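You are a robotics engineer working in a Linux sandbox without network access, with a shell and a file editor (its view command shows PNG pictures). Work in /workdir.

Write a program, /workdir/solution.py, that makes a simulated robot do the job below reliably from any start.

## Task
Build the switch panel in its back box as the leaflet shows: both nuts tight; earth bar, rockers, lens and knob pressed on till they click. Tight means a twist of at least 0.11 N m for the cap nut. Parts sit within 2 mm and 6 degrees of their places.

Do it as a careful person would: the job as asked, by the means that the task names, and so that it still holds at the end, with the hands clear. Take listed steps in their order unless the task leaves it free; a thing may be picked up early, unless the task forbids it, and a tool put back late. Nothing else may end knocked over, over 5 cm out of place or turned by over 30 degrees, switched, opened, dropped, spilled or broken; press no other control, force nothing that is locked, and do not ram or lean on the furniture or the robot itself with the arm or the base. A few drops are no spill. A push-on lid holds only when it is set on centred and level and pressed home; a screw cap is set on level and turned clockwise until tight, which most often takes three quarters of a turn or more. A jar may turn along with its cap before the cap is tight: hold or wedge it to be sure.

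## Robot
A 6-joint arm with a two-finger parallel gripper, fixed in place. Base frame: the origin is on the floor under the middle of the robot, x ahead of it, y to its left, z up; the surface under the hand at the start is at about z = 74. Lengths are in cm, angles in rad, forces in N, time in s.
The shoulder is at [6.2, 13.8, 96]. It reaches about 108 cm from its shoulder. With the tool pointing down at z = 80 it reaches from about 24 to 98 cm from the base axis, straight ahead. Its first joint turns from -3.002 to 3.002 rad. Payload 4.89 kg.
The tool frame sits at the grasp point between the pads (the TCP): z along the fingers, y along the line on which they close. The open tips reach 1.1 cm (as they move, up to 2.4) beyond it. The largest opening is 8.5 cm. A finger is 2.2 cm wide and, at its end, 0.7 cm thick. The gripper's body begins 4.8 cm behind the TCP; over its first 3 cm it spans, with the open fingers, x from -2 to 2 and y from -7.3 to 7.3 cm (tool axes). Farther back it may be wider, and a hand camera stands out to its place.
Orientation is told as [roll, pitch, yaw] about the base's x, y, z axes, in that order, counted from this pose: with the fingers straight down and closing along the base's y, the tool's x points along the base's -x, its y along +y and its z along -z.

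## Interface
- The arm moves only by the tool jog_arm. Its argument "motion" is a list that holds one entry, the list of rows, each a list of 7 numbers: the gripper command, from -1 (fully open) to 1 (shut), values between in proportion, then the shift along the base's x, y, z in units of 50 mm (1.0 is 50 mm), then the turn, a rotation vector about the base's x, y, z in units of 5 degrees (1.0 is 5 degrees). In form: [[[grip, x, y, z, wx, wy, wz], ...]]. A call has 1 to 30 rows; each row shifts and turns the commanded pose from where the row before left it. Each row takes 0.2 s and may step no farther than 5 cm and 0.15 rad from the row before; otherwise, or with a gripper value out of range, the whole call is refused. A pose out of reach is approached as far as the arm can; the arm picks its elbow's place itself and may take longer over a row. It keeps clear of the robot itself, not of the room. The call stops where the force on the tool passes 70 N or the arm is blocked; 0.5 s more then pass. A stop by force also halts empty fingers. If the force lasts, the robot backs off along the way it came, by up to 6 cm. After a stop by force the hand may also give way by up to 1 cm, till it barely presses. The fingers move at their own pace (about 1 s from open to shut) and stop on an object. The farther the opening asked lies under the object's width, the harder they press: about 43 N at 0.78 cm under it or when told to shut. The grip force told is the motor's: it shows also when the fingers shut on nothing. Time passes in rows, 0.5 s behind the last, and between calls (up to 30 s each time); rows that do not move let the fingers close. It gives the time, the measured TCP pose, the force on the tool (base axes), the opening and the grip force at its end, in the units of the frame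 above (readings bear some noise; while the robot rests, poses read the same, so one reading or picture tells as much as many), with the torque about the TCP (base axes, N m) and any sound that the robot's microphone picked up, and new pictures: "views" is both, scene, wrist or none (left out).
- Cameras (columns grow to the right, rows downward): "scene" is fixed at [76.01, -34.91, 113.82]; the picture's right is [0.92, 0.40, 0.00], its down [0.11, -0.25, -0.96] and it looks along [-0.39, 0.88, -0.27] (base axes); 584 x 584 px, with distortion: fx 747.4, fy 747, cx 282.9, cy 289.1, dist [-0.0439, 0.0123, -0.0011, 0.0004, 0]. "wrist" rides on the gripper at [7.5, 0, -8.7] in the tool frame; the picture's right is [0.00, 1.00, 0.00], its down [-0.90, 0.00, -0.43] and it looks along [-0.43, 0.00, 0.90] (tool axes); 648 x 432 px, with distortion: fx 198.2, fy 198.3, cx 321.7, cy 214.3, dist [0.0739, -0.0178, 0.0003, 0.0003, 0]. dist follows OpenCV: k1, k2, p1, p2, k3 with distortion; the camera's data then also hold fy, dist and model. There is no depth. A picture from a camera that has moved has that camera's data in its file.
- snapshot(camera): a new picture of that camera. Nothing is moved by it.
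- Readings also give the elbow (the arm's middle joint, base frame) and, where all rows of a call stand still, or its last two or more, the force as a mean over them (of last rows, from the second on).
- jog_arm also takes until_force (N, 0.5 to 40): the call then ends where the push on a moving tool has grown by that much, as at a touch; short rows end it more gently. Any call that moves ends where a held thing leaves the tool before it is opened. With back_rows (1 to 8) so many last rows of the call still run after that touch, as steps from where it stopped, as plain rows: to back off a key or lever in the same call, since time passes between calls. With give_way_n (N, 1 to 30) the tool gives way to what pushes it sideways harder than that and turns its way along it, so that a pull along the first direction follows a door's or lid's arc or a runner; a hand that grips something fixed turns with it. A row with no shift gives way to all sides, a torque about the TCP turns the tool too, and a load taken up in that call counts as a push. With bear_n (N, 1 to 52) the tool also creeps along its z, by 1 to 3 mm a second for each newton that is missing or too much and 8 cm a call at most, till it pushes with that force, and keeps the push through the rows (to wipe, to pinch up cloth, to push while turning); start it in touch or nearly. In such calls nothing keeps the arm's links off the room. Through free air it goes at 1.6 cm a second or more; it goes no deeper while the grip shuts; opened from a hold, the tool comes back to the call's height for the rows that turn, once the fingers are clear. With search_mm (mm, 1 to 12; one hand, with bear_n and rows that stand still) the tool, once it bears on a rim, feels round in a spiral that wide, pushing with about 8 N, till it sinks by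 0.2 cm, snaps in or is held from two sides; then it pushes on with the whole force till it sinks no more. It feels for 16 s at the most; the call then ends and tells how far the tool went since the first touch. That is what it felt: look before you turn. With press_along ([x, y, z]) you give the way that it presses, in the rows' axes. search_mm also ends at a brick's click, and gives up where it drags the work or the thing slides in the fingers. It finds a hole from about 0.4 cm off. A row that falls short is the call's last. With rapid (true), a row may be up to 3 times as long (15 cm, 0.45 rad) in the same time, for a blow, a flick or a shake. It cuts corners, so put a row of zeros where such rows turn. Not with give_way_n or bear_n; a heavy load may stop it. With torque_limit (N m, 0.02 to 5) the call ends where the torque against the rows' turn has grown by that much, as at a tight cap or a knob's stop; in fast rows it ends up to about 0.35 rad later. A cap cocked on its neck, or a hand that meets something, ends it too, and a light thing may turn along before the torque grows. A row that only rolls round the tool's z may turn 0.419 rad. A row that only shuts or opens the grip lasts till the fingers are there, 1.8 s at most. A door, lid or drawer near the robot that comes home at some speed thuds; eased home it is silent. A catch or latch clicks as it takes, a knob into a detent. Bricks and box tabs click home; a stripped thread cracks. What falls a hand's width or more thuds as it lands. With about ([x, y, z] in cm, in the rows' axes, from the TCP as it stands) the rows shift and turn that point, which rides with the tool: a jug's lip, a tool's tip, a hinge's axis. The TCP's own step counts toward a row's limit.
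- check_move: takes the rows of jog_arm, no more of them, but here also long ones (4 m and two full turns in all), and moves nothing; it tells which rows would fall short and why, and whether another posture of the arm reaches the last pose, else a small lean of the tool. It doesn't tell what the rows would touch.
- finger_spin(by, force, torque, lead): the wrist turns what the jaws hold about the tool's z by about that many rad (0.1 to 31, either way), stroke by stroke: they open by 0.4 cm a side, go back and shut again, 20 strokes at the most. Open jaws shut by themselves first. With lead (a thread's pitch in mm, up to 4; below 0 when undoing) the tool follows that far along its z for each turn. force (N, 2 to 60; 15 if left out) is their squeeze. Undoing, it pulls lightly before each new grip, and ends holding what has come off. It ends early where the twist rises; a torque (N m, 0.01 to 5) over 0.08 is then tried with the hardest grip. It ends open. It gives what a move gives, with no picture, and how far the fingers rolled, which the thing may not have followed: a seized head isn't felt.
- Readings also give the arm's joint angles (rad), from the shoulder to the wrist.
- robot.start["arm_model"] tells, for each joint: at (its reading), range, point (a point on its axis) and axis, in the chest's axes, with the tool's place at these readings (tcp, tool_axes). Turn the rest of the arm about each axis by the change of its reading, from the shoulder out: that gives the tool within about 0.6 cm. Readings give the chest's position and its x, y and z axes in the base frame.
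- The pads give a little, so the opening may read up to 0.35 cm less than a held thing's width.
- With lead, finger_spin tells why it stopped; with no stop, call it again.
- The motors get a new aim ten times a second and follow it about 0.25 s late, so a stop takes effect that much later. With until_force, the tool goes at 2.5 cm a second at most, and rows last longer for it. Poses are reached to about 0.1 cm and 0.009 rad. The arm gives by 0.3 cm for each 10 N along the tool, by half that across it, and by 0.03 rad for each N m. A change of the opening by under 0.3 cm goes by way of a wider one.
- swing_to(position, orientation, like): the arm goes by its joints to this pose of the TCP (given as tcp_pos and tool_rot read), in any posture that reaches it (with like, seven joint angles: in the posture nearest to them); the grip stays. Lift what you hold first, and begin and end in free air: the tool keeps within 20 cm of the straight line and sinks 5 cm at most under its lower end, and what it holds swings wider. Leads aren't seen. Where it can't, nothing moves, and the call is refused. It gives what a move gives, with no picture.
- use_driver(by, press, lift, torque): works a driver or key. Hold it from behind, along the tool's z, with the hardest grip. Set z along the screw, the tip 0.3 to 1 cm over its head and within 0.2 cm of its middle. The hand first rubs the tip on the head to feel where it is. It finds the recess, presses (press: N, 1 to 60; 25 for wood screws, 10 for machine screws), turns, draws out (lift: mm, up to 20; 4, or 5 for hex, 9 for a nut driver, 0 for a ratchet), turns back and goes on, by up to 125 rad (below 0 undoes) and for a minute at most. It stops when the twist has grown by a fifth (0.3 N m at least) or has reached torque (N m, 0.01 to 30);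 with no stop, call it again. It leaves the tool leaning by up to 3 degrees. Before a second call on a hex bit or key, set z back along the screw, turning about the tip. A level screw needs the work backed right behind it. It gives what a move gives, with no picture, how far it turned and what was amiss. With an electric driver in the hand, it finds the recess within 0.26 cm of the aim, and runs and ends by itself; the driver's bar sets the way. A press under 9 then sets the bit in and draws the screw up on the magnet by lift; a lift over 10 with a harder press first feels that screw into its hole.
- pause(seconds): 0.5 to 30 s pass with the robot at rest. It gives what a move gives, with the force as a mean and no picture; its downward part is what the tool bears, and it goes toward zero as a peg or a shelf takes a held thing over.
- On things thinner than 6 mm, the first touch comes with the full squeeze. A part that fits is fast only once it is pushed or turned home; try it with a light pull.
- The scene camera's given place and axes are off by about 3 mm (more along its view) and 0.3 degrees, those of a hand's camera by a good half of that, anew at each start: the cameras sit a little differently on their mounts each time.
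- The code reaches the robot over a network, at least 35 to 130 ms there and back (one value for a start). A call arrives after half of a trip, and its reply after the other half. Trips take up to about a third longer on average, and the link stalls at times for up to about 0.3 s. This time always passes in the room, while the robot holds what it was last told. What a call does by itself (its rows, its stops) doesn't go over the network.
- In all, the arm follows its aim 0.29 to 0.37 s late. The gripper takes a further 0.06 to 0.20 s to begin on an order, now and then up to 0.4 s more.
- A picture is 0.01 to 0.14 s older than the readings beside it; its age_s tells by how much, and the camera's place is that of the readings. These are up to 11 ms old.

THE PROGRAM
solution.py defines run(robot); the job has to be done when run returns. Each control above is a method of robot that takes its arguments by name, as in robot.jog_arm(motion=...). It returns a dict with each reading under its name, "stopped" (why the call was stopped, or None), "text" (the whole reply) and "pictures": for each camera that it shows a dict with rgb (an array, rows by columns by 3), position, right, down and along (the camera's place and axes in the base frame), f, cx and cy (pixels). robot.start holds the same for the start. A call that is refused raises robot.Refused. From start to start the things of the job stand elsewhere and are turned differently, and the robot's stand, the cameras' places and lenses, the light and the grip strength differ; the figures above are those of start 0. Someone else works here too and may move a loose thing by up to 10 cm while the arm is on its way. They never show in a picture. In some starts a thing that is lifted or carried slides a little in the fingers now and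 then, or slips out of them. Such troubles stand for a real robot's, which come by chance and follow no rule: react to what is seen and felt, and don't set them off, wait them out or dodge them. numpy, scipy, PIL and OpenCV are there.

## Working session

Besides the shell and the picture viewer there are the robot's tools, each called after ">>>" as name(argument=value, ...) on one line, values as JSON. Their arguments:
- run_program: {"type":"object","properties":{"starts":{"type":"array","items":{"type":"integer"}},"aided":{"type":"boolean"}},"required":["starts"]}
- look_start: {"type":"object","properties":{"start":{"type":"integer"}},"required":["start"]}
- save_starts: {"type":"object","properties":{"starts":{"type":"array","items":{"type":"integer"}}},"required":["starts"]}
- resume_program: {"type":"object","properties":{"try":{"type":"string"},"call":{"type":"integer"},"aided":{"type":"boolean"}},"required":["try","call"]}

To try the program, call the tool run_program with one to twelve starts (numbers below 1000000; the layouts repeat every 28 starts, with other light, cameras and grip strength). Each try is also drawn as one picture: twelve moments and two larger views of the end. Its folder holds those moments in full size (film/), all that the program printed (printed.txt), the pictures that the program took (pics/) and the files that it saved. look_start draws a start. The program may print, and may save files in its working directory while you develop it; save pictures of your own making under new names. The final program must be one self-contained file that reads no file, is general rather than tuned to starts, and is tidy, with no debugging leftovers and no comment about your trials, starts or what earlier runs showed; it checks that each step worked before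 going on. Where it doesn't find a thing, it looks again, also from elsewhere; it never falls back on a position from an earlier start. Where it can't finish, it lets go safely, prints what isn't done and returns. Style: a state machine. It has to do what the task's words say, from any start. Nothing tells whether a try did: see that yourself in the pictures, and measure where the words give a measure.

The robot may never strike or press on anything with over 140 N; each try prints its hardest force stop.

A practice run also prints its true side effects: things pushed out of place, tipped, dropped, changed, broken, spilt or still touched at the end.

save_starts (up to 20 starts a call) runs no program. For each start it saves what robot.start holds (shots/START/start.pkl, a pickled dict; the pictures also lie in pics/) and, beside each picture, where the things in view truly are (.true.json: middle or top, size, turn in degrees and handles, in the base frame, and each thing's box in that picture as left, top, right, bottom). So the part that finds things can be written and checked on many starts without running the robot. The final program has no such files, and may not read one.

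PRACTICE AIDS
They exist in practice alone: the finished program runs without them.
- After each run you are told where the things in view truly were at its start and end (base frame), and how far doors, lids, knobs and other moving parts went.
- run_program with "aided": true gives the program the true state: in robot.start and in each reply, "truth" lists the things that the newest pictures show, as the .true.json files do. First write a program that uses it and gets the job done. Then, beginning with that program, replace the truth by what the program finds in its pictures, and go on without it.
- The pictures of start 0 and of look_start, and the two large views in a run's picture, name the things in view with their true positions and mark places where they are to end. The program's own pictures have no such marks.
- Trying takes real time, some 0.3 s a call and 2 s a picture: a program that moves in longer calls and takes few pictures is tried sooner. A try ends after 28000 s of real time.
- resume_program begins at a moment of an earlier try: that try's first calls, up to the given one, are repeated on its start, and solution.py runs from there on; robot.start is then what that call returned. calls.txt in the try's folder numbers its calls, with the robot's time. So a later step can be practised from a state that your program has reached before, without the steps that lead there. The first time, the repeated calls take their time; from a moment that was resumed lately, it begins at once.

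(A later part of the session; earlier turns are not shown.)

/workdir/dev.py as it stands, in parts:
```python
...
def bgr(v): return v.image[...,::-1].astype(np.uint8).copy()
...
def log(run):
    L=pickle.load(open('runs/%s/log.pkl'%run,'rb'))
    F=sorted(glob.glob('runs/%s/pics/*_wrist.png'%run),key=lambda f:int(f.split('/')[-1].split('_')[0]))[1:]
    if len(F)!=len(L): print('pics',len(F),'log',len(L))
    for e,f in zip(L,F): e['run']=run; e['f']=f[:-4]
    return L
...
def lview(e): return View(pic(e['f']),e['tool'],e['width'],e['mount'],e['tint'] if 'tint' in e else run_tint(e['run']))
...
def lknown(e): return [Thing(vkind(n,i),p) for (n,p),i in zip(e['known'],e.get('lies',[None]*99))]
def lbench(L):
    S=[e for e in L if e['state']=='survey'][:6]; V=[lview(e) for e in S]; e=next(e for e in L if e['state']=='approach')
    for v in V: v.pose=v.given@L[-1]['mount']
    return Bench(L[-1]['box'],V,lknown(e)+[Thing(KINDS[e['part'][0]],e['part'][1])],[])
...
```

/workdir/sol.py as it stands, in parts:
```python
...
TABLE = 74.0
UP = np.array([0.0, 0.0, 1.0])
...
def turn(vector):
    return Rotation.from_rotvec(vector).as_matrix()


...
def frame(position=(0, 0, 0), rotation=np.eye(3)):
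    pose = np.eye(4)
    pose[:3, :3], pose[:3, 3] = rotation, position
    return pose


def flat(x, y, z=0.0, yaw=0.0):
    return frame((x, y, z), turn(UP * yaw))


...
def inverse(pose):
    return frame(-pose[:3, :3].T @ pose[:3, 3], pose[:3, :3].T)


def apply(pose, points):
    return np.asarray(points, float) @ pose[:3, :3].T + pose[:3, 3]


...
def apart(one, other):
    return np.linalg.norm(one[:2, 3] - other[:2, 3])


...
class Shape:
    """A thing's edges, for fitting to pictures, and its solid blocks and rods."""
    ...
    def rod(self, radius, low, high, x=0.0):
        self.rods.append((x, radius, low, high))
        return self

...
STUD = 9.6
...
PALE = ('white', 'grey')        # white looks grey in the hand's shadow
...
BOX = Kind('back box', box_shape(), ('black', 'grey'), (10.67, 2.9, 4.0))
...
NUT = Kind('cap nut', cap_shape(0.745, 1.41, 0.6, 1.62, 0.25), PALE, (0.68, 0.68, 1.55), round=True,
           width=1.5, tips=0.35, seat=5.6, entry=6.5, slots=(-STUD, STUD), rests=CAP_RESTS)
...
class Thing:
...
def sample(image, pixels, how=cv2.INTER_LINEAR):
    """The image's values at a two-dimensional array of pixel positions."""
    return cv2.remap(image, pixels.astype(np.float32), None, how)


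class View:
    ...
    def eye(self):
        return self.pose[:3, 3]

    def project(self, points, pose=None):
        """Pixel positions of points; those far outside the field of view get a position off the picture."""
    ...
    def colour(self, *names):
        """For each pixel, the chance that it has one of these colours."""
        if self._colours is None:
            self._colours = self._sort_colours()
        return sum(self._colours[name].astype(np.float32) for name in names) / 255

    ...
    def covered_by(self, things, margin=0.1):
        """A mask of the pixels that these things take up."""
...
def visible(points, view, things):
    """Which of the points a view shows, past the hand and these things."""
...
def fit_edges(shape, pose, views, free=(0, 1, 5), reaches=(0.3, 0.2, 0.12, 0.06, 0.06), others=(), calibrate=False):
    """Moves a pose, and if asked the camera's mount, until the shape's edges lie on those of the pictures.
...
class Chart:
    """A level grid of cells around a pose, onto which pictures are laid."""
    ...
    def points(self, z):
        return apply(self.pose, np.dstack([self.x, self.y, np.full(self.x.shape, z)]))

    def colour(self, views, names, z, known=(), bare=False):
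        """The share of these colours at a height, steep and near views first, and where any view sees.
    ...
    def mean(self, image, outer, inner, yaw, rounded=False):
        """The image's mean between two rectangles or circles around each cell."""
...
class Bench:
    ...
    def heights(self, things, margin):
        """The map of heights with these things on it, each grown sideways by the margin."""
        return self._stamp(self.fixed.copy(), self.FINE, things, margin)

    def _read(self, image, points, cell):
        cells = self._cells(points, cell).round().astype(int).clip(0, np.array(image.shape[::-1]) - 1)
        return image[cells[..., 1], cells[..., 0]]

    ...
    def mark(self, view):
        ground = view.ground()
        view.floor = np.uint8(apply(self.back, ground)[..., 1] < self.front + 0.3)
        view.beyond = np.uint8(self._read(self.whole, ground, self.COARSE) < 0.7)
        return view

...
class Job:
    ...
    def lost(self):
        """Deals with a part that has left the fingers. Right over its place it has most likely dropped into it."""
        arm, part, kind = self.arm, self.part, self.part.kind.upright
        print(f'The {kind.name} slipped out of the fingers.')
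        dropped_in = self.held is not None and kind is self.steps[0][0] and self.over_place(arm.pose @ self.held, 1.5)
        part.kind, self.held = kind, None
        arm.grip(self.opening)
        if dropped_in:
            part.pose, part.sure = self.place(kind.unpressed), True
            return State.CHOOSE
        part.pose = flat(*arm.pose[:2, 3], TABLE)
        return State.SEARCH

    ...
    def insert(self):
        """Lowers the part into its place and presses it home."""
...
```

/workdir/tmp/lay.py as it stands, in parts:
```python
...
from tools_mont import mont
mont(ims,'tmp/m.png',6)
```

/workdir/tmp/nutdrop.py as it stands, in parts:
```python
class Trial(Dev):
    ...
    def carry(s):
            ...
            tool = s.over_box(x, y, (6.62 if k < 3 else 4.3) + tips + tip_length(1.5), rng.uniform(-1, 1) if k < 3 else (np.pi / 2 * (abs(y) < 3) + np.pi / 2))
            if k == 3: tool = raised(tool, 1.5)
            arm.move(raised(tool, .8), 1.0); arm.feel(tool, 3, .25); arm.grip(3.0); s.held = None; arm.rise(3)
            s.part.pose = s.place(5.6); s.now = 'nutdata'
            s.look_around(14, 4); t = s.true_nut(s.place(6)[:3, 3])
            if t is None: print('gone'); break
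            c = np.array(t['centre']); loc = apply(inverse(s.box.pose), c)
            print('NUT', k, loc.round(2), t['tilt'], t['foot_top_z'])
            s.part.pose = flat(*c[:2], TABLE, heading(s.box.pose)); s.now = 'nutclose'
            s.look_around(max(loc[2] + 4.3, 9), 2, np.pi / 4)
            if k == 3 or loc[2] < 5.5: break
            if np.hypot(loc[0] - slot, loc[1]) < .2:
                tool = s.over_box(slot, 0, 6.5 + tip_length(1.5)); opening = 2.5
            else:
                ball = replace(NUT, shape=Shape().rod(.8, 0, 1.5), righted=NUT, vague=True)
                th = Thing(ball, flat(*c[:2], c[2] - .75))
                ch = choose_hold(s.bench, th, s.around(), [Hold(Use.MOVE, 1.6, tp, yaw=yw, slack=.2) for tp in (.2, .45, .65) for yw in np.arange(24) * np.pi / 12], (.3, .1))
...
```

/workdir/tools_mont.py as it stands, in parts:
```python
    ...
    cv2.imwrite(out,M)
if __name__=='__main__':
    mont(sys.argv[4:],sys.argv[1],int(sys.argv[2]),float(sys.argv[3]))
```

```bash
cd /workdir; cp safe_026.py solution.py; grep -hE "^NUT|regrip|no hold|gone" runs/028_*/printed.txt | paste -sd' ' | sed 's/NUT 0/\nNUT 0/g'; ls runs/028_start200; ls runs/028_start200/pics | wc -l
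```

```text
NUT 0 [-8.36 -0.52  6.6 ] 68 [79.4, 81.8] no hold 
NUT 0 [19.5   0.73  0.7 ] 87 [73.7, 75.7] 
NUT 0 [-8.76  1.01  6.3 ] 87 [79.3, 81.4] no hold 
NUT 0 [-9.23 -1.46  6.4 ] 90 [79.5, 81.2] no hold 
NUT 0 [ 8.16 -0.19  6.6 ] 64 [79.4, 81.8] regrip False 1.46 NUT 1 [10.07 -2.39  6.4 ] 180 [79.6, 81.2] regrip False 1.46 NUT 2 [ 9.58 -1.47  6.4 ] 90 [79.5, 81.2] regrip False 1.5 NUT 3 [11.49  3.69  2.  ] 180 [75.2, 76.8] 
NUT 0 [-8.3   0.24  6.6 ] 63 [79.4, 81.8] no hold 
NUT 0 [ 9.02 -1.96  6.4 ] 90 [79.3, 81.4] regrip False 1.49 NUT 1 [ 8.39 -0.19  6.3 ] 87 [79.3, 81.4] regrip False 1.58 NUT 2 [ 8.24 -0.9   6.7 ] 25 [79.5, 81.8] regrip False 1.61 NUT 3 [9.38 9.99 0.7 ] 87 [73.7, 75.7] 
NUT 0 [-9.39 -1.17  6.4 ] 0 [79.6, 81.2] no hold 
NUT 0 [9.14 2.07 6.4 ] 90 [79.5, 81.2] regrip False 1.5 NUT 1 [ 9.35 -1.53  6.4 ] 0 [79.6, 81.2] regrip False 1.47 NUT 2 [ 9.99 -1.18  6.4 ] 0 [79.6, 81.2] regrip False 1.47 NUT 3 [ 9.63 -3.8   2.  ] 0 [75.2, 76.8] 
NUT 0 [-9.25 -0.91  6.4 ] 0 [79.6, 81.2] no hold 
NUT 0 [9.49 2.12 6.4 ] 90 [79.3, 81.4] regrip False 1.45 NUT 1 [14.02 -4.38  0.7 ] 90 [73.9, 75.6]
calls.txt
film
film.png
log.pkl
pics
printed.txt
solution.py
154
```

```bash
cd /workdir; cat tools_mont.py; cat > tmp/nd.py <<'EOF'
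import sys; sys.path.insert(0,'/workdir')
from dev import *
def cases(pat='028_*'):
    out=[]
    for d in sorted(glob.glob('runs/'+pat)):
        run=d[5:]; L=log(run); N=[e for e in L if e['state'] in('nutdata','nutclose')]
        i=0
        while i+8<=len(N):
            if [e['state'] for e in N[i:i+8]]!=['nutdata']*4+['nutclose']*4: i+=1; continue
            G=N[i:i+8]; i+=8
            near=G[4]['part'][1][:3,3]
            T=[t for t in G[3]['truth'] if t['name']=='cap nut']
            t=min(T,key=lambda t:np.linalg.norm(np.array(t['centre'][:2])-near[:2]))
            out.append((run,G,t))
    return out
if __name__=='__main__':
    C=cases(); print(len(C)); rows=[]
    for run,G,t in C[int(sys.argv[1]):int(sys.argv[2])]:
        c=np.array(t['centre']); row=[]
        for e in G:
            v=lview(e); p=v.project(c); h=int(2.0*v.focal[0]/np.linalg.norm(c-v.eye))
            im=cv2.getRectSubPix(bgr(v),(2*h,2*h),tuple(map(float,p))); im=cv2.resize(im,(160,160),interpolation=cv2.INTER_CUBIC)
            row.append(im)
        cv2.putText(row[0],'%s %s'%(run[-3:],t['tilt']),(3,14),0,.5,(0,255,255),1)
        rows.append(np.hstack(row))
    cv2.imwrite('tmp/m.png',np.vstack(rows))
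EOF
python3 tmp/nd.py 0 8
```

```text
import sys, cv2, numpy as np
def mont(files, out, cols, scale=1.0):
    ims=[cv2.imread(f) if isinstance(f,str) else f for f in files]
    ims=[cv2.resize(i,None,fx=scale,fy=scale,interpolation=cv2.INTER_AREA if scale<1 else cv2.INTER_CUBIC) for i in ims]
    h=max(i.shape[0] for i in ims); w=max(i.shape[1] for i in ims)
    rows=(len(ims)+cols-1)//cols
    M=np.zeros((rows*h,cols*w,3),np.uint8)
    for k,i in enumerate(ims):
        M[k//cols*h:k//cols*h+i.shape[0],k%cols*w:k%cols*w+i.shape[1]]=i
    cv2.imwrite(out,M)
if __name__=='__main__':
    mont(sys.argv[4:],sys.argv[1],int(sys.argv[2]),float(sys.argv[3]))
21
```

View /workdir/tmp/m.png

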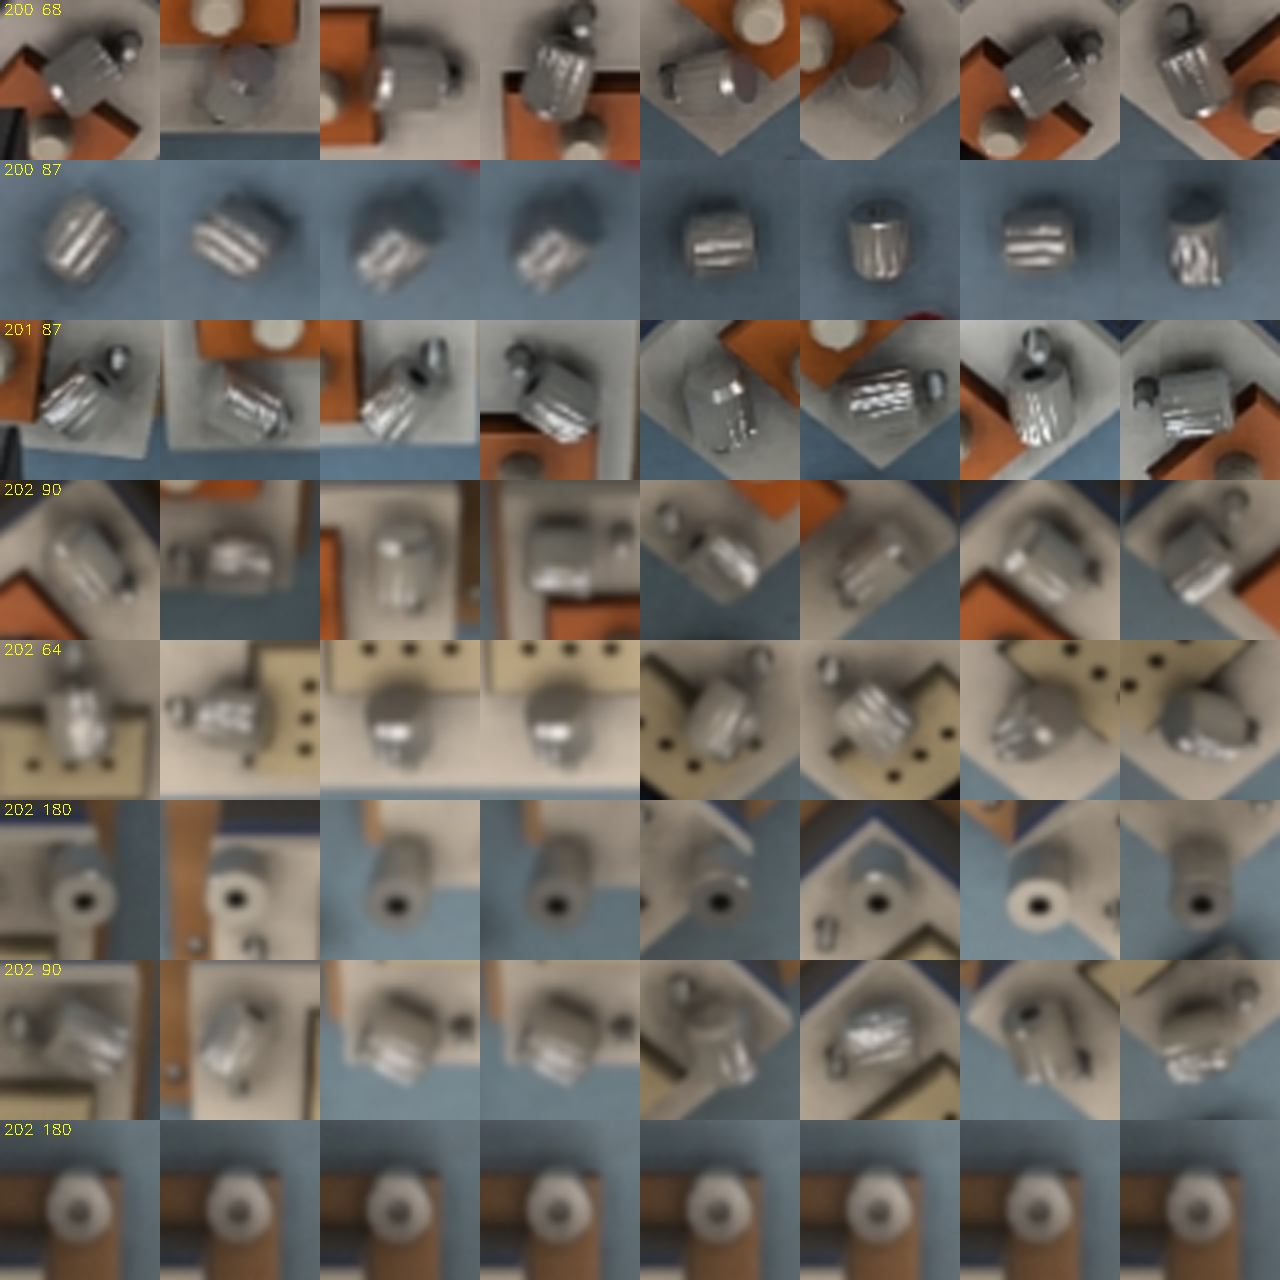

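```bash
cd /workdir; cat > tmp/nd2.py <<'EOF'
import sys; sys.path.insert(0,'/workdir'); sys.path.insert(0,'/workdir/tmp')
from nd import *
def evid(v,known):
    level=np.log(cv2.GaussianBlur(v.image.mean(2),(0,0),.7)+4)
    pale=v.colour(*PALE)
    out=pale.copy()
    for th in known:
        if th.kind is not BOX and set(th.kind.colours)&set(PALE):
            m=v.covered_by([th],0.05)>0
            w=(m*pale).astype(np.float32)
            if w.sum()<20: continue
            x=np.where(w>.5,level,0).astype(np.float32)
            # local bright level
            lo=level[w>.5].min() if (w>.5).any() else 0
            q=np.uint8(np.clip((level-3)*80,0,255))*(w>.5)
            r=int(1.3*v.focal[0]/(v.eye[2]-TABLE-6))
            ref=cv2.dilate(cv2.medianBlur(q,2*(r//4)+1),np.ones((2*r+1,2*r+1)))/80+3
            out[m]=(pale*np.clip((abs(level-ref)-.08)/.15,0,1))[m]
    return out
if __name__=='__main__':
    C=cases(); rows=[]
    for run,G,t in [C[i] for i in map(int,sys.argv[1:])]:
        c=np.array(t['centre']); row=[]
        for e in G[:4]:
            v=lview(e); p=v.project(c); h=int(3.5*v.focal[0]/np.linalg.norm(c-v.eye))
            E=evid(v,lknown(e))
            for src in (bgr(v),np.dstack([np.uint8(E*255)]*3)):
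                im=cv2.getRectSubPix(src,(2*h,2*h),tuple(map(float,p))); row.append(cv2.resize(im,(160,160),interpolation=cv2.INTER_CUBIC))
        cv2.putText(row[0],'%s %s'%(run[-3:],t['tilt']),(3,14),0,.5,(0,255,255),1)
        rows.append(np.hstack(row))
    cv2.imwrite('tmp/m.png',np.vstack(rows))
EOF
python3 tmp/nd2.py 3 6 9 11 14 16 17 19
```

```text
(no output)
```

View /workdir/tmp/m.png

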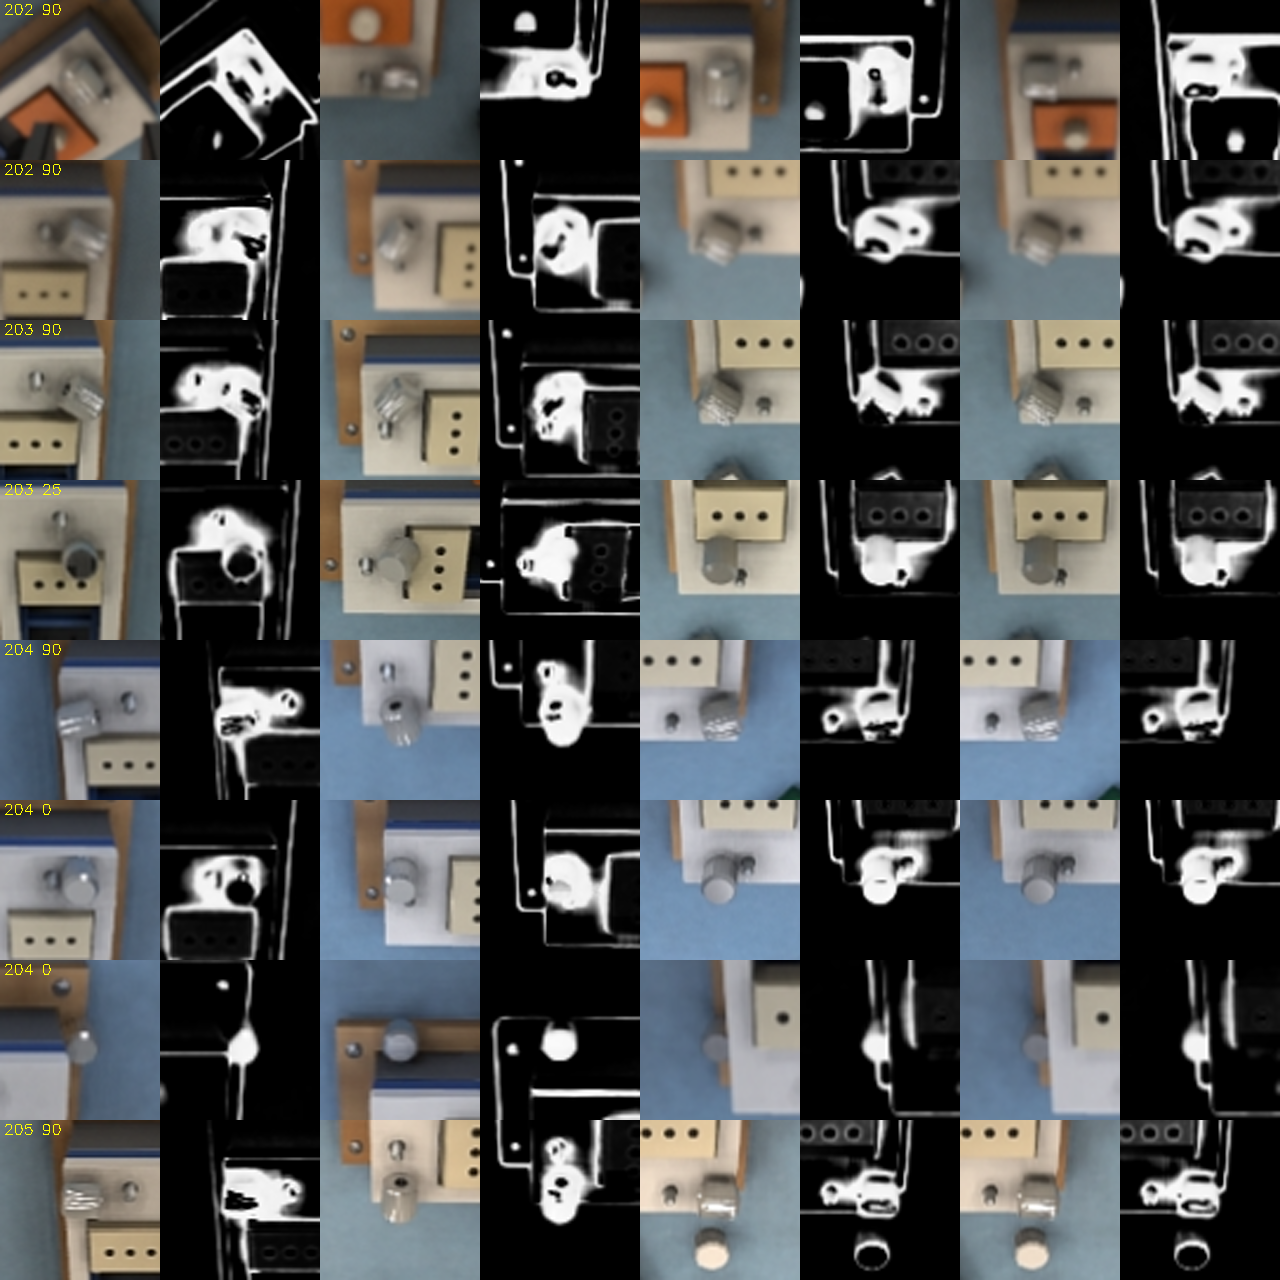

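```bash
cd /workdir; cat > tmp/nd3.py <<'EOF'
import sys; sys.path.insert(0,'/workdir'); sys.path.insert(0,'/workdir/tmp')
from nd import *
from nd2 import evid
def rest_points(bench,known,spot,reach=6,R=.75):
    chart=Chart(flat(*spot[:2,3],TABLE),reach,reach,.15); P=chart.points(0)
    H=bench._read(bench.heights(known,0.0),P,bench.FINE)
    x,y=np.mgrid[-5:6,-5:6]*.15; d2=(R-.05)**2-x*x-y*y
    Z=ndimage.grey_dilation(H,footprint=d2>0,structure=np.sqrt(d2.clip(0)))+.05
    P[...,2]+=Z
    return P,H
def coarse(views,P,known,R=.75):
    pts=P.reshape(-1,3); S=[];W=[]
    for v in views:
        E=evid(v,known).astype(np.float32); px=v.project(pts); rad=R*v.focal[0]/apply(inverse(v.pose),pts)[:,2]
        a=np.arange(12)*np.pi/6; u=np.c_[np.cos(a),np.sin(a)]
        def ring(k): return sample(E,px[:,None]+u*(k*rad)[:,None,None]).mean(1)
        S.append((ring(.3)+2*ring(.6)+3*ring(.85))/6-.3*ring(1.6)); W.append(visible(pts+UP*.3,v,known))
    S,W=np.array(S),np.array(W)
    return ((S*W).sum(0)/np.maximum(W.sum(0),2)).reshape(P.shape[:2])
def refine(views,c,known):
    fits=[]
    rots=[np.eye(3),turn([np.pi,0,0])]+[turn(UP*a)@turn([0,np.pi/2,0]) for a in np.arange(8)*np.pi/4]
    for Rm in rots:
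        for off in ((0,0),(.3,0),(-.3,0),(0,.3),(0,-.3)):
            p,s=fit_edges(NUT.shape,frame(c+(*off,0),Rm)@flat(0,0,-.8),views,range(5),(.3,.2,.12,.06,.06),known)
            fits.append((s,apply(p,(0,0,.8)),p))
    return sorted(fits,key=lambda f:-f[0])
if __name__=='__main__':
    C=cases(); B={}
    for i,(run,G,t) in enumerate(C):
        if run not in B: B[run]=lbench(log(run))
        bench=B[run]; c=np.array(t['centre']); V=[bench.mark(lview(e)) for e in G]; known=lknown(G[0])
        known=[k for k in known if apart(k.pose,G[0]['part'][1])<24]
        P,H=rest_points(bench,known,G[0]['part'][1]); S=coarse(V[:4],P,known)*(H>.5)*(H<8)
        at=np.unravel_index(S.argmax(),S.shape); g=P[at]
        t0=time.time(); F=refine(V[:4],g,known); F2=refine(V[4:],g,known)
        print(i,run[-3:],apply(inverse(G[0]['box']),c).round(1),t['tilt'],'S %.2f'%S[at],(g-c).round(1),'| far %.2f'%F[0][0],(F[0][1]-c).round(1),'| close %.2f'%F2[0][0],(F2[0][1]-c).round(1),'tilt %.0f'%np.degrees(np.arccos(F2[0][2][2,2])),'%.0fs'%(time.time()-t0),flush=True)
EOF
python3 tmp/nd3.py
```

```text
0 200 [-8.4 -0.5  6.6] 68 S 0.70 [-0.2  0.3  0.1] | far 0.76 [-0.1  0.   0. ] | close 0.75 [-0.1  0.1 -0. ] tilt 70 5s
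1 200 [19.5  0.7  0.7] 87 S 0.22 [-8.3  6.9  6.1] | far 0.49 [-8.3  7.1  6.1] | close 0.40 [-7.9  7.   6. ] tilt 102 4s
2 201 [-8.8  1.   6.3] 87 S 0.58 [0.  0.5 0. ] | far 0.62 [0.1 0.1 0.3] | close 0.64 [-0.1  0.5  0.1] tilt 4 5s
3 202 [-9.2 -1.5  6.4] 90 S 0.66 [-0.9 -0.4 -0.1] | far 0.46 [-0.7 -0.5 -0.2] | close 0.48 [-0.8 -0.7 -0.1] tilt 110 4s
4 202 [ 8.2 -0.2  6.6] 64 S 0.66 [0.1 0.2 0. ] | far 0.60 [ 0.1 -0.1 -0.3] | close 0.59 [ 0.  -0.   0.1] tilt 64 5s
5 202 [10.1 -2.4  6.4] 180 S 0.60 [ 0.2  0.8 -0.1] | far 0.45 [ 0.2  0.4 -0.1] | close 0.46 [ 0.   0.2 -0.2] tilt 81 5s
6 202 [ 9.6 -1.5  6.4] 90 S 0.66 [ 0.   1.  -0.1] | far 0.50 [ 0.1  1.2 -0.1] | close 0.55 [-0.2  1.  -0.3] tilt 109 5s
7 202 [11.5  3.7  2. ] 180 S 0.90 [-0.  -0.2 -0. ] | far 0.96 [-0.2 -0.2 -0.4] | close 0.96 [-0.2 -0.1 -0.4] tilt 174 4s
8 203 [-8.3  0.2  6.6] 63 S 0.69 [ 0.1  0.1 -0.2] | far 0.70 [-0.1 -0.  -0. ] | close 0.83 [-0.  -0.1  0.1] tilt 63 5s
9 203 [ 9.  -2.   6.4] 90 S 0.67 [ 0.7  1.  -0.1] | far 0.67 [ 1.   0.9 -0.2] | close 0.59 [0.8 0.5 0. ] tilt 91 5s
10 203 [ 8.4 -0.2  6.3] 87 S 0.71 [ 0.1 -0.3  0. ] | far 0.79 [0.  0.  0.1] | close 0.80 [ 0.  -0.   0.1] tilt 86 4s
11 203 [ 8.2 -0.9  6.7] 25 S 0.73 [ 0.5 -0.3 -0.4] | far 0.72 [-0.   0.  -0.2] | close 0.85 [ 0. -0.  0.] tilt 24 4s
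12 203 [ 9.4 10.   0.7] 87 S 0.24 [-8.3 -3.6  6.1] | far 0.68 [-8.2 -3.3  5.8] | close 0.57 [-8.1 -3.1  6.2] tilt 88 4s
13 204 [-9.4 -1.2  6.4] 0 S 0.65 [-0.5 -0.2 -0.1] | far 0.89 [0.  0.1 0. ] | close 0.86 [0.  0.1 0. ] tilt 1 5s
14 204 [9.1 2.1 6.4] 90 S 0.60 [-0.5  0.2 -0.1] | far 0.69 [-0.1  0.1 -0.2] | close 0.61 [-0.1  0.1 -0.1] tilt 89 5s
15 204 [ 9.4 -1.5  6.4] 0 S 0.67 [ 0.5  1.5 -0.1] | far 0.60 [ 0.5  1.7 -0.3] | close 0.55 [ 0.4  1.3 -0.3] tilt 81 5s
16 204 [10.  -1.2  6.4] 0 S 0.69 [-0.  -0.1 -0.1] | far 0.89 [-0.  0.  0.] | close 0.89 [-0.  0.  0.] tilt 1 5s
17 204 [ 9.6 -3.8  2. ] 0 S 0.63 [-0.  0. -0.] | far 0.80 [ 0.   0.1 -0. ] | close 0.87 [0.  0.1 0. ] tilt 1 4s
18 205 [-9.2 -0.9  6.4] 0 S 0.68 [-1.  -0.2 -0.1] | far 0.58 [-1.1 -0.4 -0.3] | close 0.51 [-0.8 -0.2 -0.4] tilt 82 5s
19 205 [9.5 2.1 6.4] 90 S 0.65 [-1.  -0.7 -0.1] | far 0.63 [-1.2 -0.9 -0.1] | close 0.65 [-0.7 -0.6  0. ] tilt 92 5s
20 205 [14.  -4.4  0.7] 90 S 0.35 [-2.   3.4  5.4] | far 0.58 [-2.3  3.5  5.8] | close 0.41 [-2.   3.3  5.5] tilt 67 5s
```

```bash
cd /workdir; cat > tmp/nd4.py <<'EOF'
import sys; sys.path.insert(0,'/workdir'); sys.path.insert(0,'/workdir/tmp')
from nd3 import *
def gevid(v,known):
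    level=np.log(cv2.GaussianBlur(v.image.mean(2),(0,0),.8)+4).astype(np.float32)
    g=np.hypot(cv2.Sobel(level,-1,1,0),cv2.Sobel(level,-1,0,1))/8
    pale=cv2.erode(v.colour(*PALE),np.ones((3,3)))
    alike=[t for t in known if t.kind is not BOX and set(t.kind.colours)&set(PALE)]
    m=v.covered_by(alike,0.05)
    return pale*np.where(m>0,cv2.dilate((g/.035).clip(0,1),np.ones((3,3))),1).astype(np.float32)
def coarse2(views,P,known,ev,R=.75):
    pts=P.reshape(-1,3); S=[];W=[]
    for v in views:
        E=ev(v,known).astype(np.float32); px=v.project(pts); rad=R*v.focal[0]/apply(inverse(v.pose),pts)[:,2]
        a=np.arange(12)*np.pi/6; u=np.c_[np.cos(a),np.sin(a)]
        def ring(k): return sample(E,px[:,None]+u*(k*rad)[:,None,None]).mean(1)
        S.append((ring(.3)+2*ring(.6)+3*ring(.9))/6-.3*ring(1.6)); W.append(visible(pts+UP*.3,v,known))
    S,W=np.array(S),np.array(W)
    return ((S*W).sum(0)/np.maximum(W.sum(0),2)).reshape(P.shape[:2])
def peaks(S,P,k,sp):
    S=S.copy(); out=[]
    for _ in range(k):
        at=np.unravel_index(S.argmax(),S.shape); out.append((P[at],S[at])); S[np.linalg.norm(P[...,:2]-P[at][:2],axis=2)<sp]=-1
    return out
ROTS=[np.eye(3)]+[turn(UP*a)@turn([0,np.pi/2,0]) for a in np.arange(4)*np.pi/4]
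if __name__=='__main__':
    C=cases(); B={}
    for i,(run,G,t) in enumerate(C):
        if run not in B: B[run]=lbench(log(run))
        bench=B[run]; c=np.array(t['centre']); V=[bench.mark(lview(e)) for e in G]; known=lknown(G[0])
        known=[k for k in known if apart(k.pose,G[0]['part'][1])<24]
        P,H=rest_points(bench,known,G[0]['part'][1]); S=coarse2(V[:4],P,known,gevid)*(H>.5)*(H<8)
        K=peaks(S,P,8,.45); fits=[]; t0=time.time()
        for g,s in K:
            for Rm in ROTS:
                p,sup=fit_edges(NUT.shape,frame(g,Rm)@flat(0,0,-.8),V[:4],range(5),(.3,.2,.12,.06,.06),known)
                fits.append((sup*s**.5,sup,s,apply(p,(0,0,.8)),p))
        fits.sort(key=lambda f:-f[0]); f=fits[0]
        good=[x for x in fits if np.linalg.norm((x[3]-c)[:2])<.3]
        print(i,run[-3:],apply(inverse(G[0]['box']),c).round(1),t['tilt'],'S %.2f'%K[0][1],(K[0][0]-c).round(1),'| sup %.2f S %.2f'%f[1:3],(f[3]-c).round(1),'tilt %.0f'%np.degrees(np.arccos(f[4][2,2])),'| good',good and np.round(good[0][1:3],2),'%.0fs'%(time.time()-t0),flush=True)
EOF
python3 tmp/nd4.py
```

```text
0 200 [-8.4 -0.5  6.6] 68 S 0.67 [-0.2  0.3  0.1] | sup 0.65 S 0.67 [-0.2  0.2  0. ] tilt 91 | good [0.61 0.58] 2s
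1 200 [19.5  0.7  0.7] 87 S 0.55 [-8.   7.1  6.2] | sup 0.40 S 0.55 [-8.   7.2  6.1] tilt 4 | good [] 2s
2 201 [-8.8  1.   6.3] 87 S 0.75 [0.2 0.6 0. ] | sup 0.61 S 0.75 [ 0.1  0.5 -0. ] tilt 95 | good [0.55 0.68] 2s
3 202 [-9.2 -1.5  6.4] 90 S 0.77 [-0.1 -0.5 -0.1] | sup 0.51 S 0.70 [0.  0.1 0. ] tilt 81 | good [0.51 0.7 ] 2s
4 202 [ 8.2 -0.2  6.6] 64 S 0.75 [ 0.4 -0.4  0.2] | sup 0.58 S 0.67 [ 0. -0.  0.] tilt 78 | good [0.58 0.67] 2s
5 202 [10.1 -2.4  6.4] 180 S 0.69 [ 0.   0.8 -0.1] | sup 0.48 S 0.69 [ 0.   0.6 -0.1] tilt 101 | good [0.41 0.6 ] 2s
6 202 [ 9.6 -1.5  6.4] 90 S 0.73 [-0.1 -0.3 -0.1] | sup 0.61 S 0.64 [-1.   0.3 -0.2] tilt 99 | good [0.5  0.63] 2s
7 202 [11.5  3.7  2. ] 180 S 0.76 [-3.2 -1.   4.9] | sup 1.00 S 0.69 [-4.  -1.9  2.7] tilt 86 | good [0.59 0.71] 2s
8 203 [-8.3  0.2  6.6] 63 S 0.67 [ 0.3  1.  -0.3] | sup 0.60 S 0.66 [-0.2  0.2  0.2] tilt 2 | good [] 2s
9 203 [ 9.  -2.   6.4] 90 S 0.76 [-0.  -0.2 -0.1] | sup 0.63 S 0.71 [ 0.5 -0.5 -0.2] tilt 85 | good [0.61 0.76] 2s
10 203 [ 8.4 -0.2  6.3] 87 S 0.73 [ 0.2 -0.3  0.5] | sup 0.67 S 0.73 [ 0.4 -0.3  0.2] tilt 94 | good [0.66 0.64] 2s
11 203 [ 8.2 -0.9  6.7] 25 S 0.67 [ 0.7 -0.9 -0.4] | sup 0.61 S 0.61 [-0.3 -1.2 -0.3] tilt 99 | good [0.55 0.54] 2s
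12 203 [ 9.4 10.   0.7] 87 S 0.55 [-7.5 -6.6  6.1] | sup 0.50 S 0.55 [-7.6 -6.5  6. ] tilt 83 | good [] 2s
13 204 [-9.4 -1.2  6.4] 0 S 0.77 [-0.1 -0.7 -0.1] | sup 0.89 S 0.69 [0.  0.1 0. ] tilt 1 | good [0.89 0.69] 2s
14 204 [9.1 2.1 6.4] 90 S 0.74 [ 0.1  0.  -0.1] | sup 0.72 S 0.74 [-0.  0.  0.] tilt 93 | good [0.72 0.74] 2s
15 204 [ 9.4 -1.5  6.4] 0 S 0.72 [ 0.1 -0.1 -0.1] | sup 0.94 S 0.72 [-0. -0.  0.] tilt 2 | good [0.94 0.72] 2s
16 204 [10.  -1.2  6.4] 0 S 0.75 [-0.6  0.1 -0.1] | sup 0.88 S 0.65 [-0.  0.  0.] tilt 1 | good [0.88 0.65] 2s
17 204 [ 9.6 -3.8  2. ] 0 S 0.59 [2.2 3.5 4.8] | sup 0.78 S 0.54 [ 0.   0.1 -0. ] tilt 1 | good [0.78 0.54] 2s
18 205 [-9.2 -0.9  6.4] 0 S 0.74 [-0.5 -0.6 -0.1] | sup 0.84 S 0.65 [-0.   0.   0.1] tilt 0 | good [0.84 0.65] 2s
19 205 [9.5 2.1 6.4] 90 S 0.74 [ 0.1 -0.1 -0.1] | sup 0.73 S 0.74 [-0. -0.  0.] tilt 84 | good [0.73 0.74] 2s
20 205 [14.  -4.4  0.7] 90 S 0.55 [-0.6  6.8  6.1] | sup 0.47 S 0.46 [-0.9  6.5  6.2] tilt 77 | good [] 2s
```

```bash
cd /workdir; grep -hE "LOST at" runs/02[1-5]_*/printed.txt | wc -l; for d in runs/02[1-5]_* runs/01[789]_*; do awk -v r=${d#runs/} '/^DROP/{drop=1} /LOST at/{ if(!drop){getline n; print r, $0, n}; drop=0 }' $d/printed.txt; done | sed 's/slipped out of the fingers.//; s/  */ /g'; grep -A14 "LOST at" runs/023_start122/printed.txt | cut -c1-200 | head -24
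```

```text
98
021_start106 LOST at [ 3.7 -3.2 7.6] from [ 3.6 -8.5 0. ] The dimmer 
021_start106 LOST at [ 6.1 -6. 5.7] from [ 8.2 -10.9 0. ] The dimmer 
021_start107 LOST at [-17.9 1.7 5.6] from [-18.6 1.7 0. ] The switch 
021_start109 LOST at [0.1 0.1 8.4] from [-1.7 10.4 0. ] The cover 
022_start110 LOST at [ 1.1 -11.9 1.7] from [ -2.9 -13.9 3.3] The grid 
022_start112 LOST at [20. 4.1 5.7] from [32.1 6.8 0. ] The earth bar 
022_start112 LOST at [-0.7 6.8 6.9] from [-1.1 10.4 0. ] The cover 
022_start113 LOST at [ 2.4 -12.9 5.2] from [ 2.4 -13.1 0. ] The grid 
022_start113 LOST at [-18.7 9.4 5.7] from [-24.2 11.8 0. ] The switch 
022_start113 LOST at [ 6. -7.2 4.9] from [ 23.9 -15.4 0. ] The cap nut 
022_start116 LOST at [-10.9 9.5 5.8] from [-11.9 10.9 0. ] The switch 
022_start118 LOST at [-22.1 -1.7 3.6] from [-32. 5.3 0. ] The outlet 
022_start120 LOST at [-4.3 -0.7 7.9] from [-21.5 -4.1 0. ] The switch 
023_start122 LOST at [-10.9 -8.3 5.8] from [-20.1 -16.1 0. ] The switch 
023_start123 LOST at [-9.6 -0.1 7.3] from [28.8 7.1 0. ] The cap nut 
023_start126 LOST at [-1.4 8.5 4.7] from [-1.3 8.5 0. ] The cover 
025_start219 LOST at [6.7 3. 5.9] from [21.9 9.4 0. ] The earth bar 
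025_start219 LOST at [17.8 8.5 1.1] from [17.8 8.5 0. ] The earth bar 
025_start219 LOST at [-7.3 0.6 8. ] from [-18.6 1.7 0. ] The switch 
025_start221 LOST at [21.9 -2.3 1.6] from [ 0.7 -1. 2.4] The earth bar 
017_start46 LOST at [25.8 8.1 6.5] from [25.8 8.2 1.3] The outlet 
017_start56 LOST at [33.1 7.8 5.4] from [31.6 6.3 0. ] The earth bar 
017_start59 LOST at [-31.4 -11.7 6.6] from [-31.4 -11.7 1.4] The dimmer 
017_start59 LOST at [-6.6 -9.6 6.2] from [-6.5 -9.7 0.7] The cap nut 
018_start61 LOST at [-0.5 -8.5 6.5] from [-0.4 -9.9 0. ] The grid 
018_start61 LOST at [-4.2 -5. 6.2] from [-16.2 -10.8 0. ] The outlet 
018_start75 LOST at [ 3.2 -6.8 6.8] from [ 5.1 -10.5 0. ] The grid 
019_start59 LOST at [-31.3 6.1 4.5] from [-38.4 4.6 -0. ] The switch 
019_start70 LOST at [ 0. -0.1 5.2] from [20.2 8.4 0. ] The earth bar 
019_start79 LOST at [-9.5 -0.1 7.2] from [ 5.9 -11.4 0. ] The cap nut 
019_start82 LOST at [-13. -7.6 6. ] from [-24.8 -14. 0. ] The switch 
   LOST at [-10.9  -8.3   5.8] from [-20.1 -16.1   0. ]
The switch slipped out of the fingers.
  [106] carry -> SEARCH
   lump [1.2 1.  4.2] at [-6.1 -0.4  5.6] yaw 135 | true tilt 0 at [-17.8  -5.5   1.7] d 7.4
  [119] search -> CHOOSE
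[119] t259 switch @[-6.1 -0.4] MOVE w2.0 tilt 0.00 3.6
  [129] grasp -> SEARCH
   lump None | true tilt 0 at [-3.9 -0.1  4.4] d 2.2
  [142] search -> SURVEY
box [28.62 68.19 74.  ] -45.01 mount [-0.1   0.03 -0.1 ] [ 0.   0.1 -0.2] [('cov', 0.97), ('lam', 0.73), ('out', 0.73), ('swi', 0.75), ('dim', 0.64), ('roc', 0.92), ('roc', 0.91), ('roc', 0.9), ('len'
  [160] survey -> CHOOSE
[160] t366 switch @[-17.7  -5.5] fit 5.4
   held 0.13 0.57 left 3.10 off [0.13 0.03] F[0.7, -0.3, -0.8]
   over left 3.07 off [-0.   -0.02] F[0.0, 0.6, 0.1]
   touch left 0.01 off [-0.03 -0.04] F[0.2, -0.1, -0.4]
```

```bash
cd /workdir; cat > tmp/nd5.py <<'EOF'
import sys; sys.path.insert(0,'/workdir'); sys.path.insert(0,'/workdir/tmp')
from nd4 import *
def make(mode,k,ero=3):
    def ev(v,known):
        level=np.log(cv2.GaussianBlur(v.image.mean(2),(0,0),.7)+4).astype(np.float32)
        pale=cv2.morphologyEx(v.colour(*PALE),cv2.MORPH_OPEN,np.ones((ero,ero)))
        alike=[t for t in known if t.kind is not BOX and set(t.kind.colours)&set(PALE)]
        m=v.covered_by(alike,0.05)
        if mode=='range':
            w=(pale>.5); K=np.ones((5,5))
            r=cv2.dilate(np.where(w,level,-9).astype(np.float32),K)-cv2.erode(np.where(w,level,9).astype(np.float32),K)
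            e=(r/k).clip(0,1)
        elif mode=='dog':
            def bl(s): return cv2.GaussianBlur(level*pale,(0,0),s)/(cv2.GaussianBlur(pale,(0,0),s)+1e-4)
            e=(cv2.GaussianBlur(abs(level-bl(3))*pale,(0,0),1.5)/k).clip(0,1)
        elif mode=='dark':
            def bl(s): return cv2.GaussianBlur(level*pale*m,(0,0),s)/(cv2.GaussianBlur(pale*m,(0,0),s)+1e-4)
            e=(abs(level-bl(25)-.03)/k).clip(0,1)
        elif mode=='both':
            def bl(s): return cv2.GaussianBlur(level*pale*m,(0,0),s)/(cv2.GaussianBlur(pale*m,(0,0),s)+1e-4)
            e=np.sqrt((abs(level-bl(25)-.03)/.15).clip(0,1)*(cv2.GaussianBlur(abs(level-bl(3))*pale,(0,0),1.5)/k).clip(0,1))
        return pale*np.where(m>0,e,1)
    return ev
if __name__=='__main__':
    C=cases(); B={}; D=[]
    for i,(run,G,t) in enumerate(C):
        if run not in B: B[run]=lbench(log(run))
        bench=B[run]; c=np.array(t['centre']); V=[bench.mark(lview(e)) for e in G[:4]]; known=lknown(G[0])
        known=[k for k in known if apart(k.pose,G[0]['part'][1])<24]
        P,H=rest_points(bench,known,G[0]['part'][1]); D.append((V,P,(H>.5)*(P[...,2]<81.0),known,c))
    for name,ev in [('dark0',evid),('grad',gevid)]+[('%s %.2f'%a,make(*a)) for a in (('range',.15),('range',.3),('dog',.04),('dog',.07),('dark',.15),('dark',.25),('both',.04),('both',.07))]:
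        err=[];tr=[];fa=[]
        for V,P,ok,known,c in D:
            S=coarse2(V,P,known,ev)*ok; d=np.linalg.norm(P[...,:2]-c[:2],axis=2)
            fa.append(S[d>3].max())
            if c[2]>75: err.append(d.flat[S.argmax()]); tr.append(S[d<.4].max())
        print(name,'err',np.sort(err).round(1)[[4,8,12,14,15,16,17]],'true',np.sort(tr).round(2)[[0,1,2,9]],'false',np.sort(fa).round(2)[[10,-3,-2,-1]],flush=True)
EOF
python3 tmp/nd5.py
```

```text
dark0 err [0.3 0.6 0.9 1.  1.  1.2 1.6] true [0.55 0.56 0.56 0.62] false [0.24 0.32 0.34 0.77]
grad err [0.4 0.6 0.8 1.1 1.2 3.3 4.1] true [0.51 0.54 0.6  0.72] false [0.44 0.55 0.59 0.76]
range 0.15 err [0.4 0.4 0.7 0.7 0.8 1.  1.1] true [0.53 0.66 0.66 0.72] false [0.52 0.57 0.6  0.73]
range 0.30 err [0.4 0.4 0.6 0.6 0.8 1.  1.4] true [0.44 0.55 0.56 0.67] false [0.41 0.47 0.49 0.58]
dog 0.04 err [0.2 0.4 0.4 0.6 0.7 0.7 1. ] true [0.56 0.63 0.65 0.74] false [0.61 0.65 0.65 0.75]
dog 0.07 err [0.1 0.2 0.4 0.4 0.5 1.1 7.3] true [0.45 0.53 0.53 0.67] false [0.52 0.61 0.63 0.65]
dark 0.15 err [0.1 0.3 0.7 3.2 3.2 3.4 4.2] true [0.57 0.57 0.6  0.66] false [0.53 0.69 0.71 0.76]
dark 0.25 err [0.2 0.3 0.4 0.6 0.6 0.7 3.2] true [0.46 0.48 0.49 0.61] false [0.36 0.44 0.47 0.5 ]
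both 0.04 err [0.1 0.3 0.4 0.4 0.4 0.5 0.7] true [0.61 0.61 0.62 0.65] false [0.48 0.54 0.56 0.65]
both 0.07 err [0.1 0.2 0.3 0.4 0.4 0.4 0.9] true [0.53 0.56 0.57 0.62] false [0.44 0.51 0.54 0.58]
```

```bash
cd /workdir; cat > tmp/nd6.py <<'EOF'
import sys; sys.path.insert(0,'/workdir'); sys.path.insert(0,'/workdir/tmp')
from nd4 import *
STUDS=replace(BOX,shape=Shape().rod(.235,5.6,6.45,-STUD).rod(.235,5.6,6.45,STUD))
def make(k=.07,kd=.15,stud=None,off=.03,big=25):
    def ev(v,known):
        level=np.log(v.image.mean(2)+4).astype(np.float32); level=cv2.GaussianBlur(level,(0,0),.7)
        pale=cv2.morphologyEx(v.colour(*PALE),cv2.MORPH_OPEN,np.ones((3,3)))
        m=v.covered_by([t for t in known if t.kind is not BOX and set(t.kind.colours)&set(PALE)],0.05)
        def bl(s): return cv2.GaussianBlur(level*pale*m,(0,0),s)/(cv2.GaussianBlur(pale*m,(0,0),s)+1e-4)
        e=np.sqrt((abs(level-bl(big)-off)/kd).clip(0,1)*(cv2.GaussianBlur(abs(level-bl(3))*pale,(0,0),1.5)/k).clip(0,1))
        E=pale*np.where(m>0,e,1)
        if stud is not None: E[v.covered_by([Thing(STUDS,known[0].pose)],.1)>0]=stud
        return E
    return ev
def coarse3(views,P,known,ev,ringw,agg,R=.75):
    pts=P.reshape(-1,3); S=[];W=[]
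    for v in views:
        E=ev(v,known).astype(np.float32); px=v.project(pts); rad=R*v.focal[0]/apply(inverse(v.pose),pts)[:,2]
        a=np.arange(12)*np.pi/6; u=np.c_[np.cos(a),np.sin(a)]
        def ring(k): return sample(E,px[:,None]+u*(k*rad)[:,None,None]).mean(1)
        S.append((ring(.3)+2*ring(.6)+3*ring(.9))/6-ringw*ring(1.6)); W.append(visible(pts+UP*.3,v,known))
    S,W=np.array(S),np.array(W)
    return ((S*W).sum(0)/np.maximum(W.sum(0),2)).reshape(P.shape[:2])
if __name__=='__main__':
    C=cases(); B={}; D=[]
    for i,(run,G,t) in enumerate(C):
        if i==7: continue
        if run not in B: B[run]=lbench(log(run))
        bench=B[run]; c=np.array(t['centre']); V=[bench.mark(lview(e)) for e in G[:4]]; known=lknown(G[0])
        known=[k for k in known if apart(k.pose,G[0]['part'][1])<24]
        P,H=rest_points(bench,known,G[0]['part'][1]); D.append((V,P,(H>.5)*(P[...,2]<81.0),known,c,G[0]['box']))
    for a,rw in (({},.3),({},.6),(dict(stud=.3),.3),(dict(stud=.3),.6),(dict(stud=.3,kd=.22),.6),(dict(stud=.3,off=0,kd=.2),.6),(dict(off=0,kd=.2),.6),(dict(stud=.3,off=.08,kd=.22),.6)):
        err=[];tr=[];fa=[];wh=[]
        for V,P,ok,known,c,box in D:
            S=coarse3(V,P,known,make(**a),rw,0)*ok; d=np.linalg.norm(P[...,:2]-c[:2],axis=2)
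            F=S*(d>3); fa.append(F.max()); wh.append(apply(inverse(box),P.reshape(-1,3)[F.argmax()]).round(1))
            if c[2]>75: err.append(d.flat[S.argmax()]); tr.append(S[d<.4].max())
        print(a,rw,'err',np.sort(err).round(1)[[4,8,12,14,15,16]],'true',np.sort(tr).round(2)[[0,1,2,9]],'false',np.sort(fa).round(2)[[10,-3,-2,-1]],[list(wh[i]) for i in np.argsort(fa)[-2:]],flush=True)
EOF
python3 tmp/nd6.py | sed 's/np.float64//g'
```

```text
{} 0.3 err [0.1 0.2 0.3 0.4 0.4 0.9] true [0.53 0.57 0.57 0.62] false [0.49 0.52 0.53 0.55] [[(4.2), (2.2), (6.3)], [(4.2), (2.2), (6.3)]]
{} 0.6 err [0.1 0.2 0.4 0.5 5.  6.5] true [0.41 0.46 0.46 0.51] false [0.44 0.47 0.48 0.5 ] [[(4.2), (2.2), (6.3)], [(4.2), (2.2), (6.3)]]
{'stud': 0.3} 0.3 err [0.1 0.3 0.4 0.4 0.4 0.9] true [0.53 0.56 0.57 0.62] false [0.49 0.52 0.53 0.55] [[(4.2), (2.2), (6.3)], [(4.2), (2.2), (6.3)]]
{'stud': 0.3} 0.6 err [0.1 0.2 0.4 0.5 5.  6.5] true [0.41 0.46 0.46 0.52] false [0.44 0.47 0.48 0.5 ] [[(4.2), (2.2), (6.3)], [(4.2), (2.2), (6.3)]]
{'stud': 0.3, 'kd': 0.22} 0.6 err [0.1 0.2 0.3 0.4 0.4 0.5] true [0.42 0.43 0.43 0.49] false [0.38 0.41 0.41 0.43] [[(4.2), (2.2), (6.3)], [(4.2), (2.2), (6.3)]]
{'stud': 0.3, 'off': 0, 'kd': 0.2} 0.6 err [0.1 0.2 0.4 4.1 4.3 6.5] true [0.42 0.43 0.43 0.5 ] false [0.43 0.46 0.46 0.48] [[(4.2), (2.2), (6.3)], [(4.2), (2.2), (6.3)]]
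{'off': 0, 'kd': 0.2} 0.6 err [0.2 0.3 0.4 4.3 6.2 6.5] true [0.42 0.42 0.42 0.49] false [0.43 0.46 0.46 0.48] [[(4.2), (2.2), (6.3)], [(4.2), (2.2), (6.3)]]
{'stud': 0.3, 'off': 0.08, 'kd': 0.22} 0.6 err [0.2 0.2 0.4 0.4 0.4 0.4] true [0.43 0.44 0.44 0.5 ] false [0.33 0.36 0.36 0.36] [[(4.5), (2.3), (6.3)], [(15.9), (2.0), (2.3)]]
```

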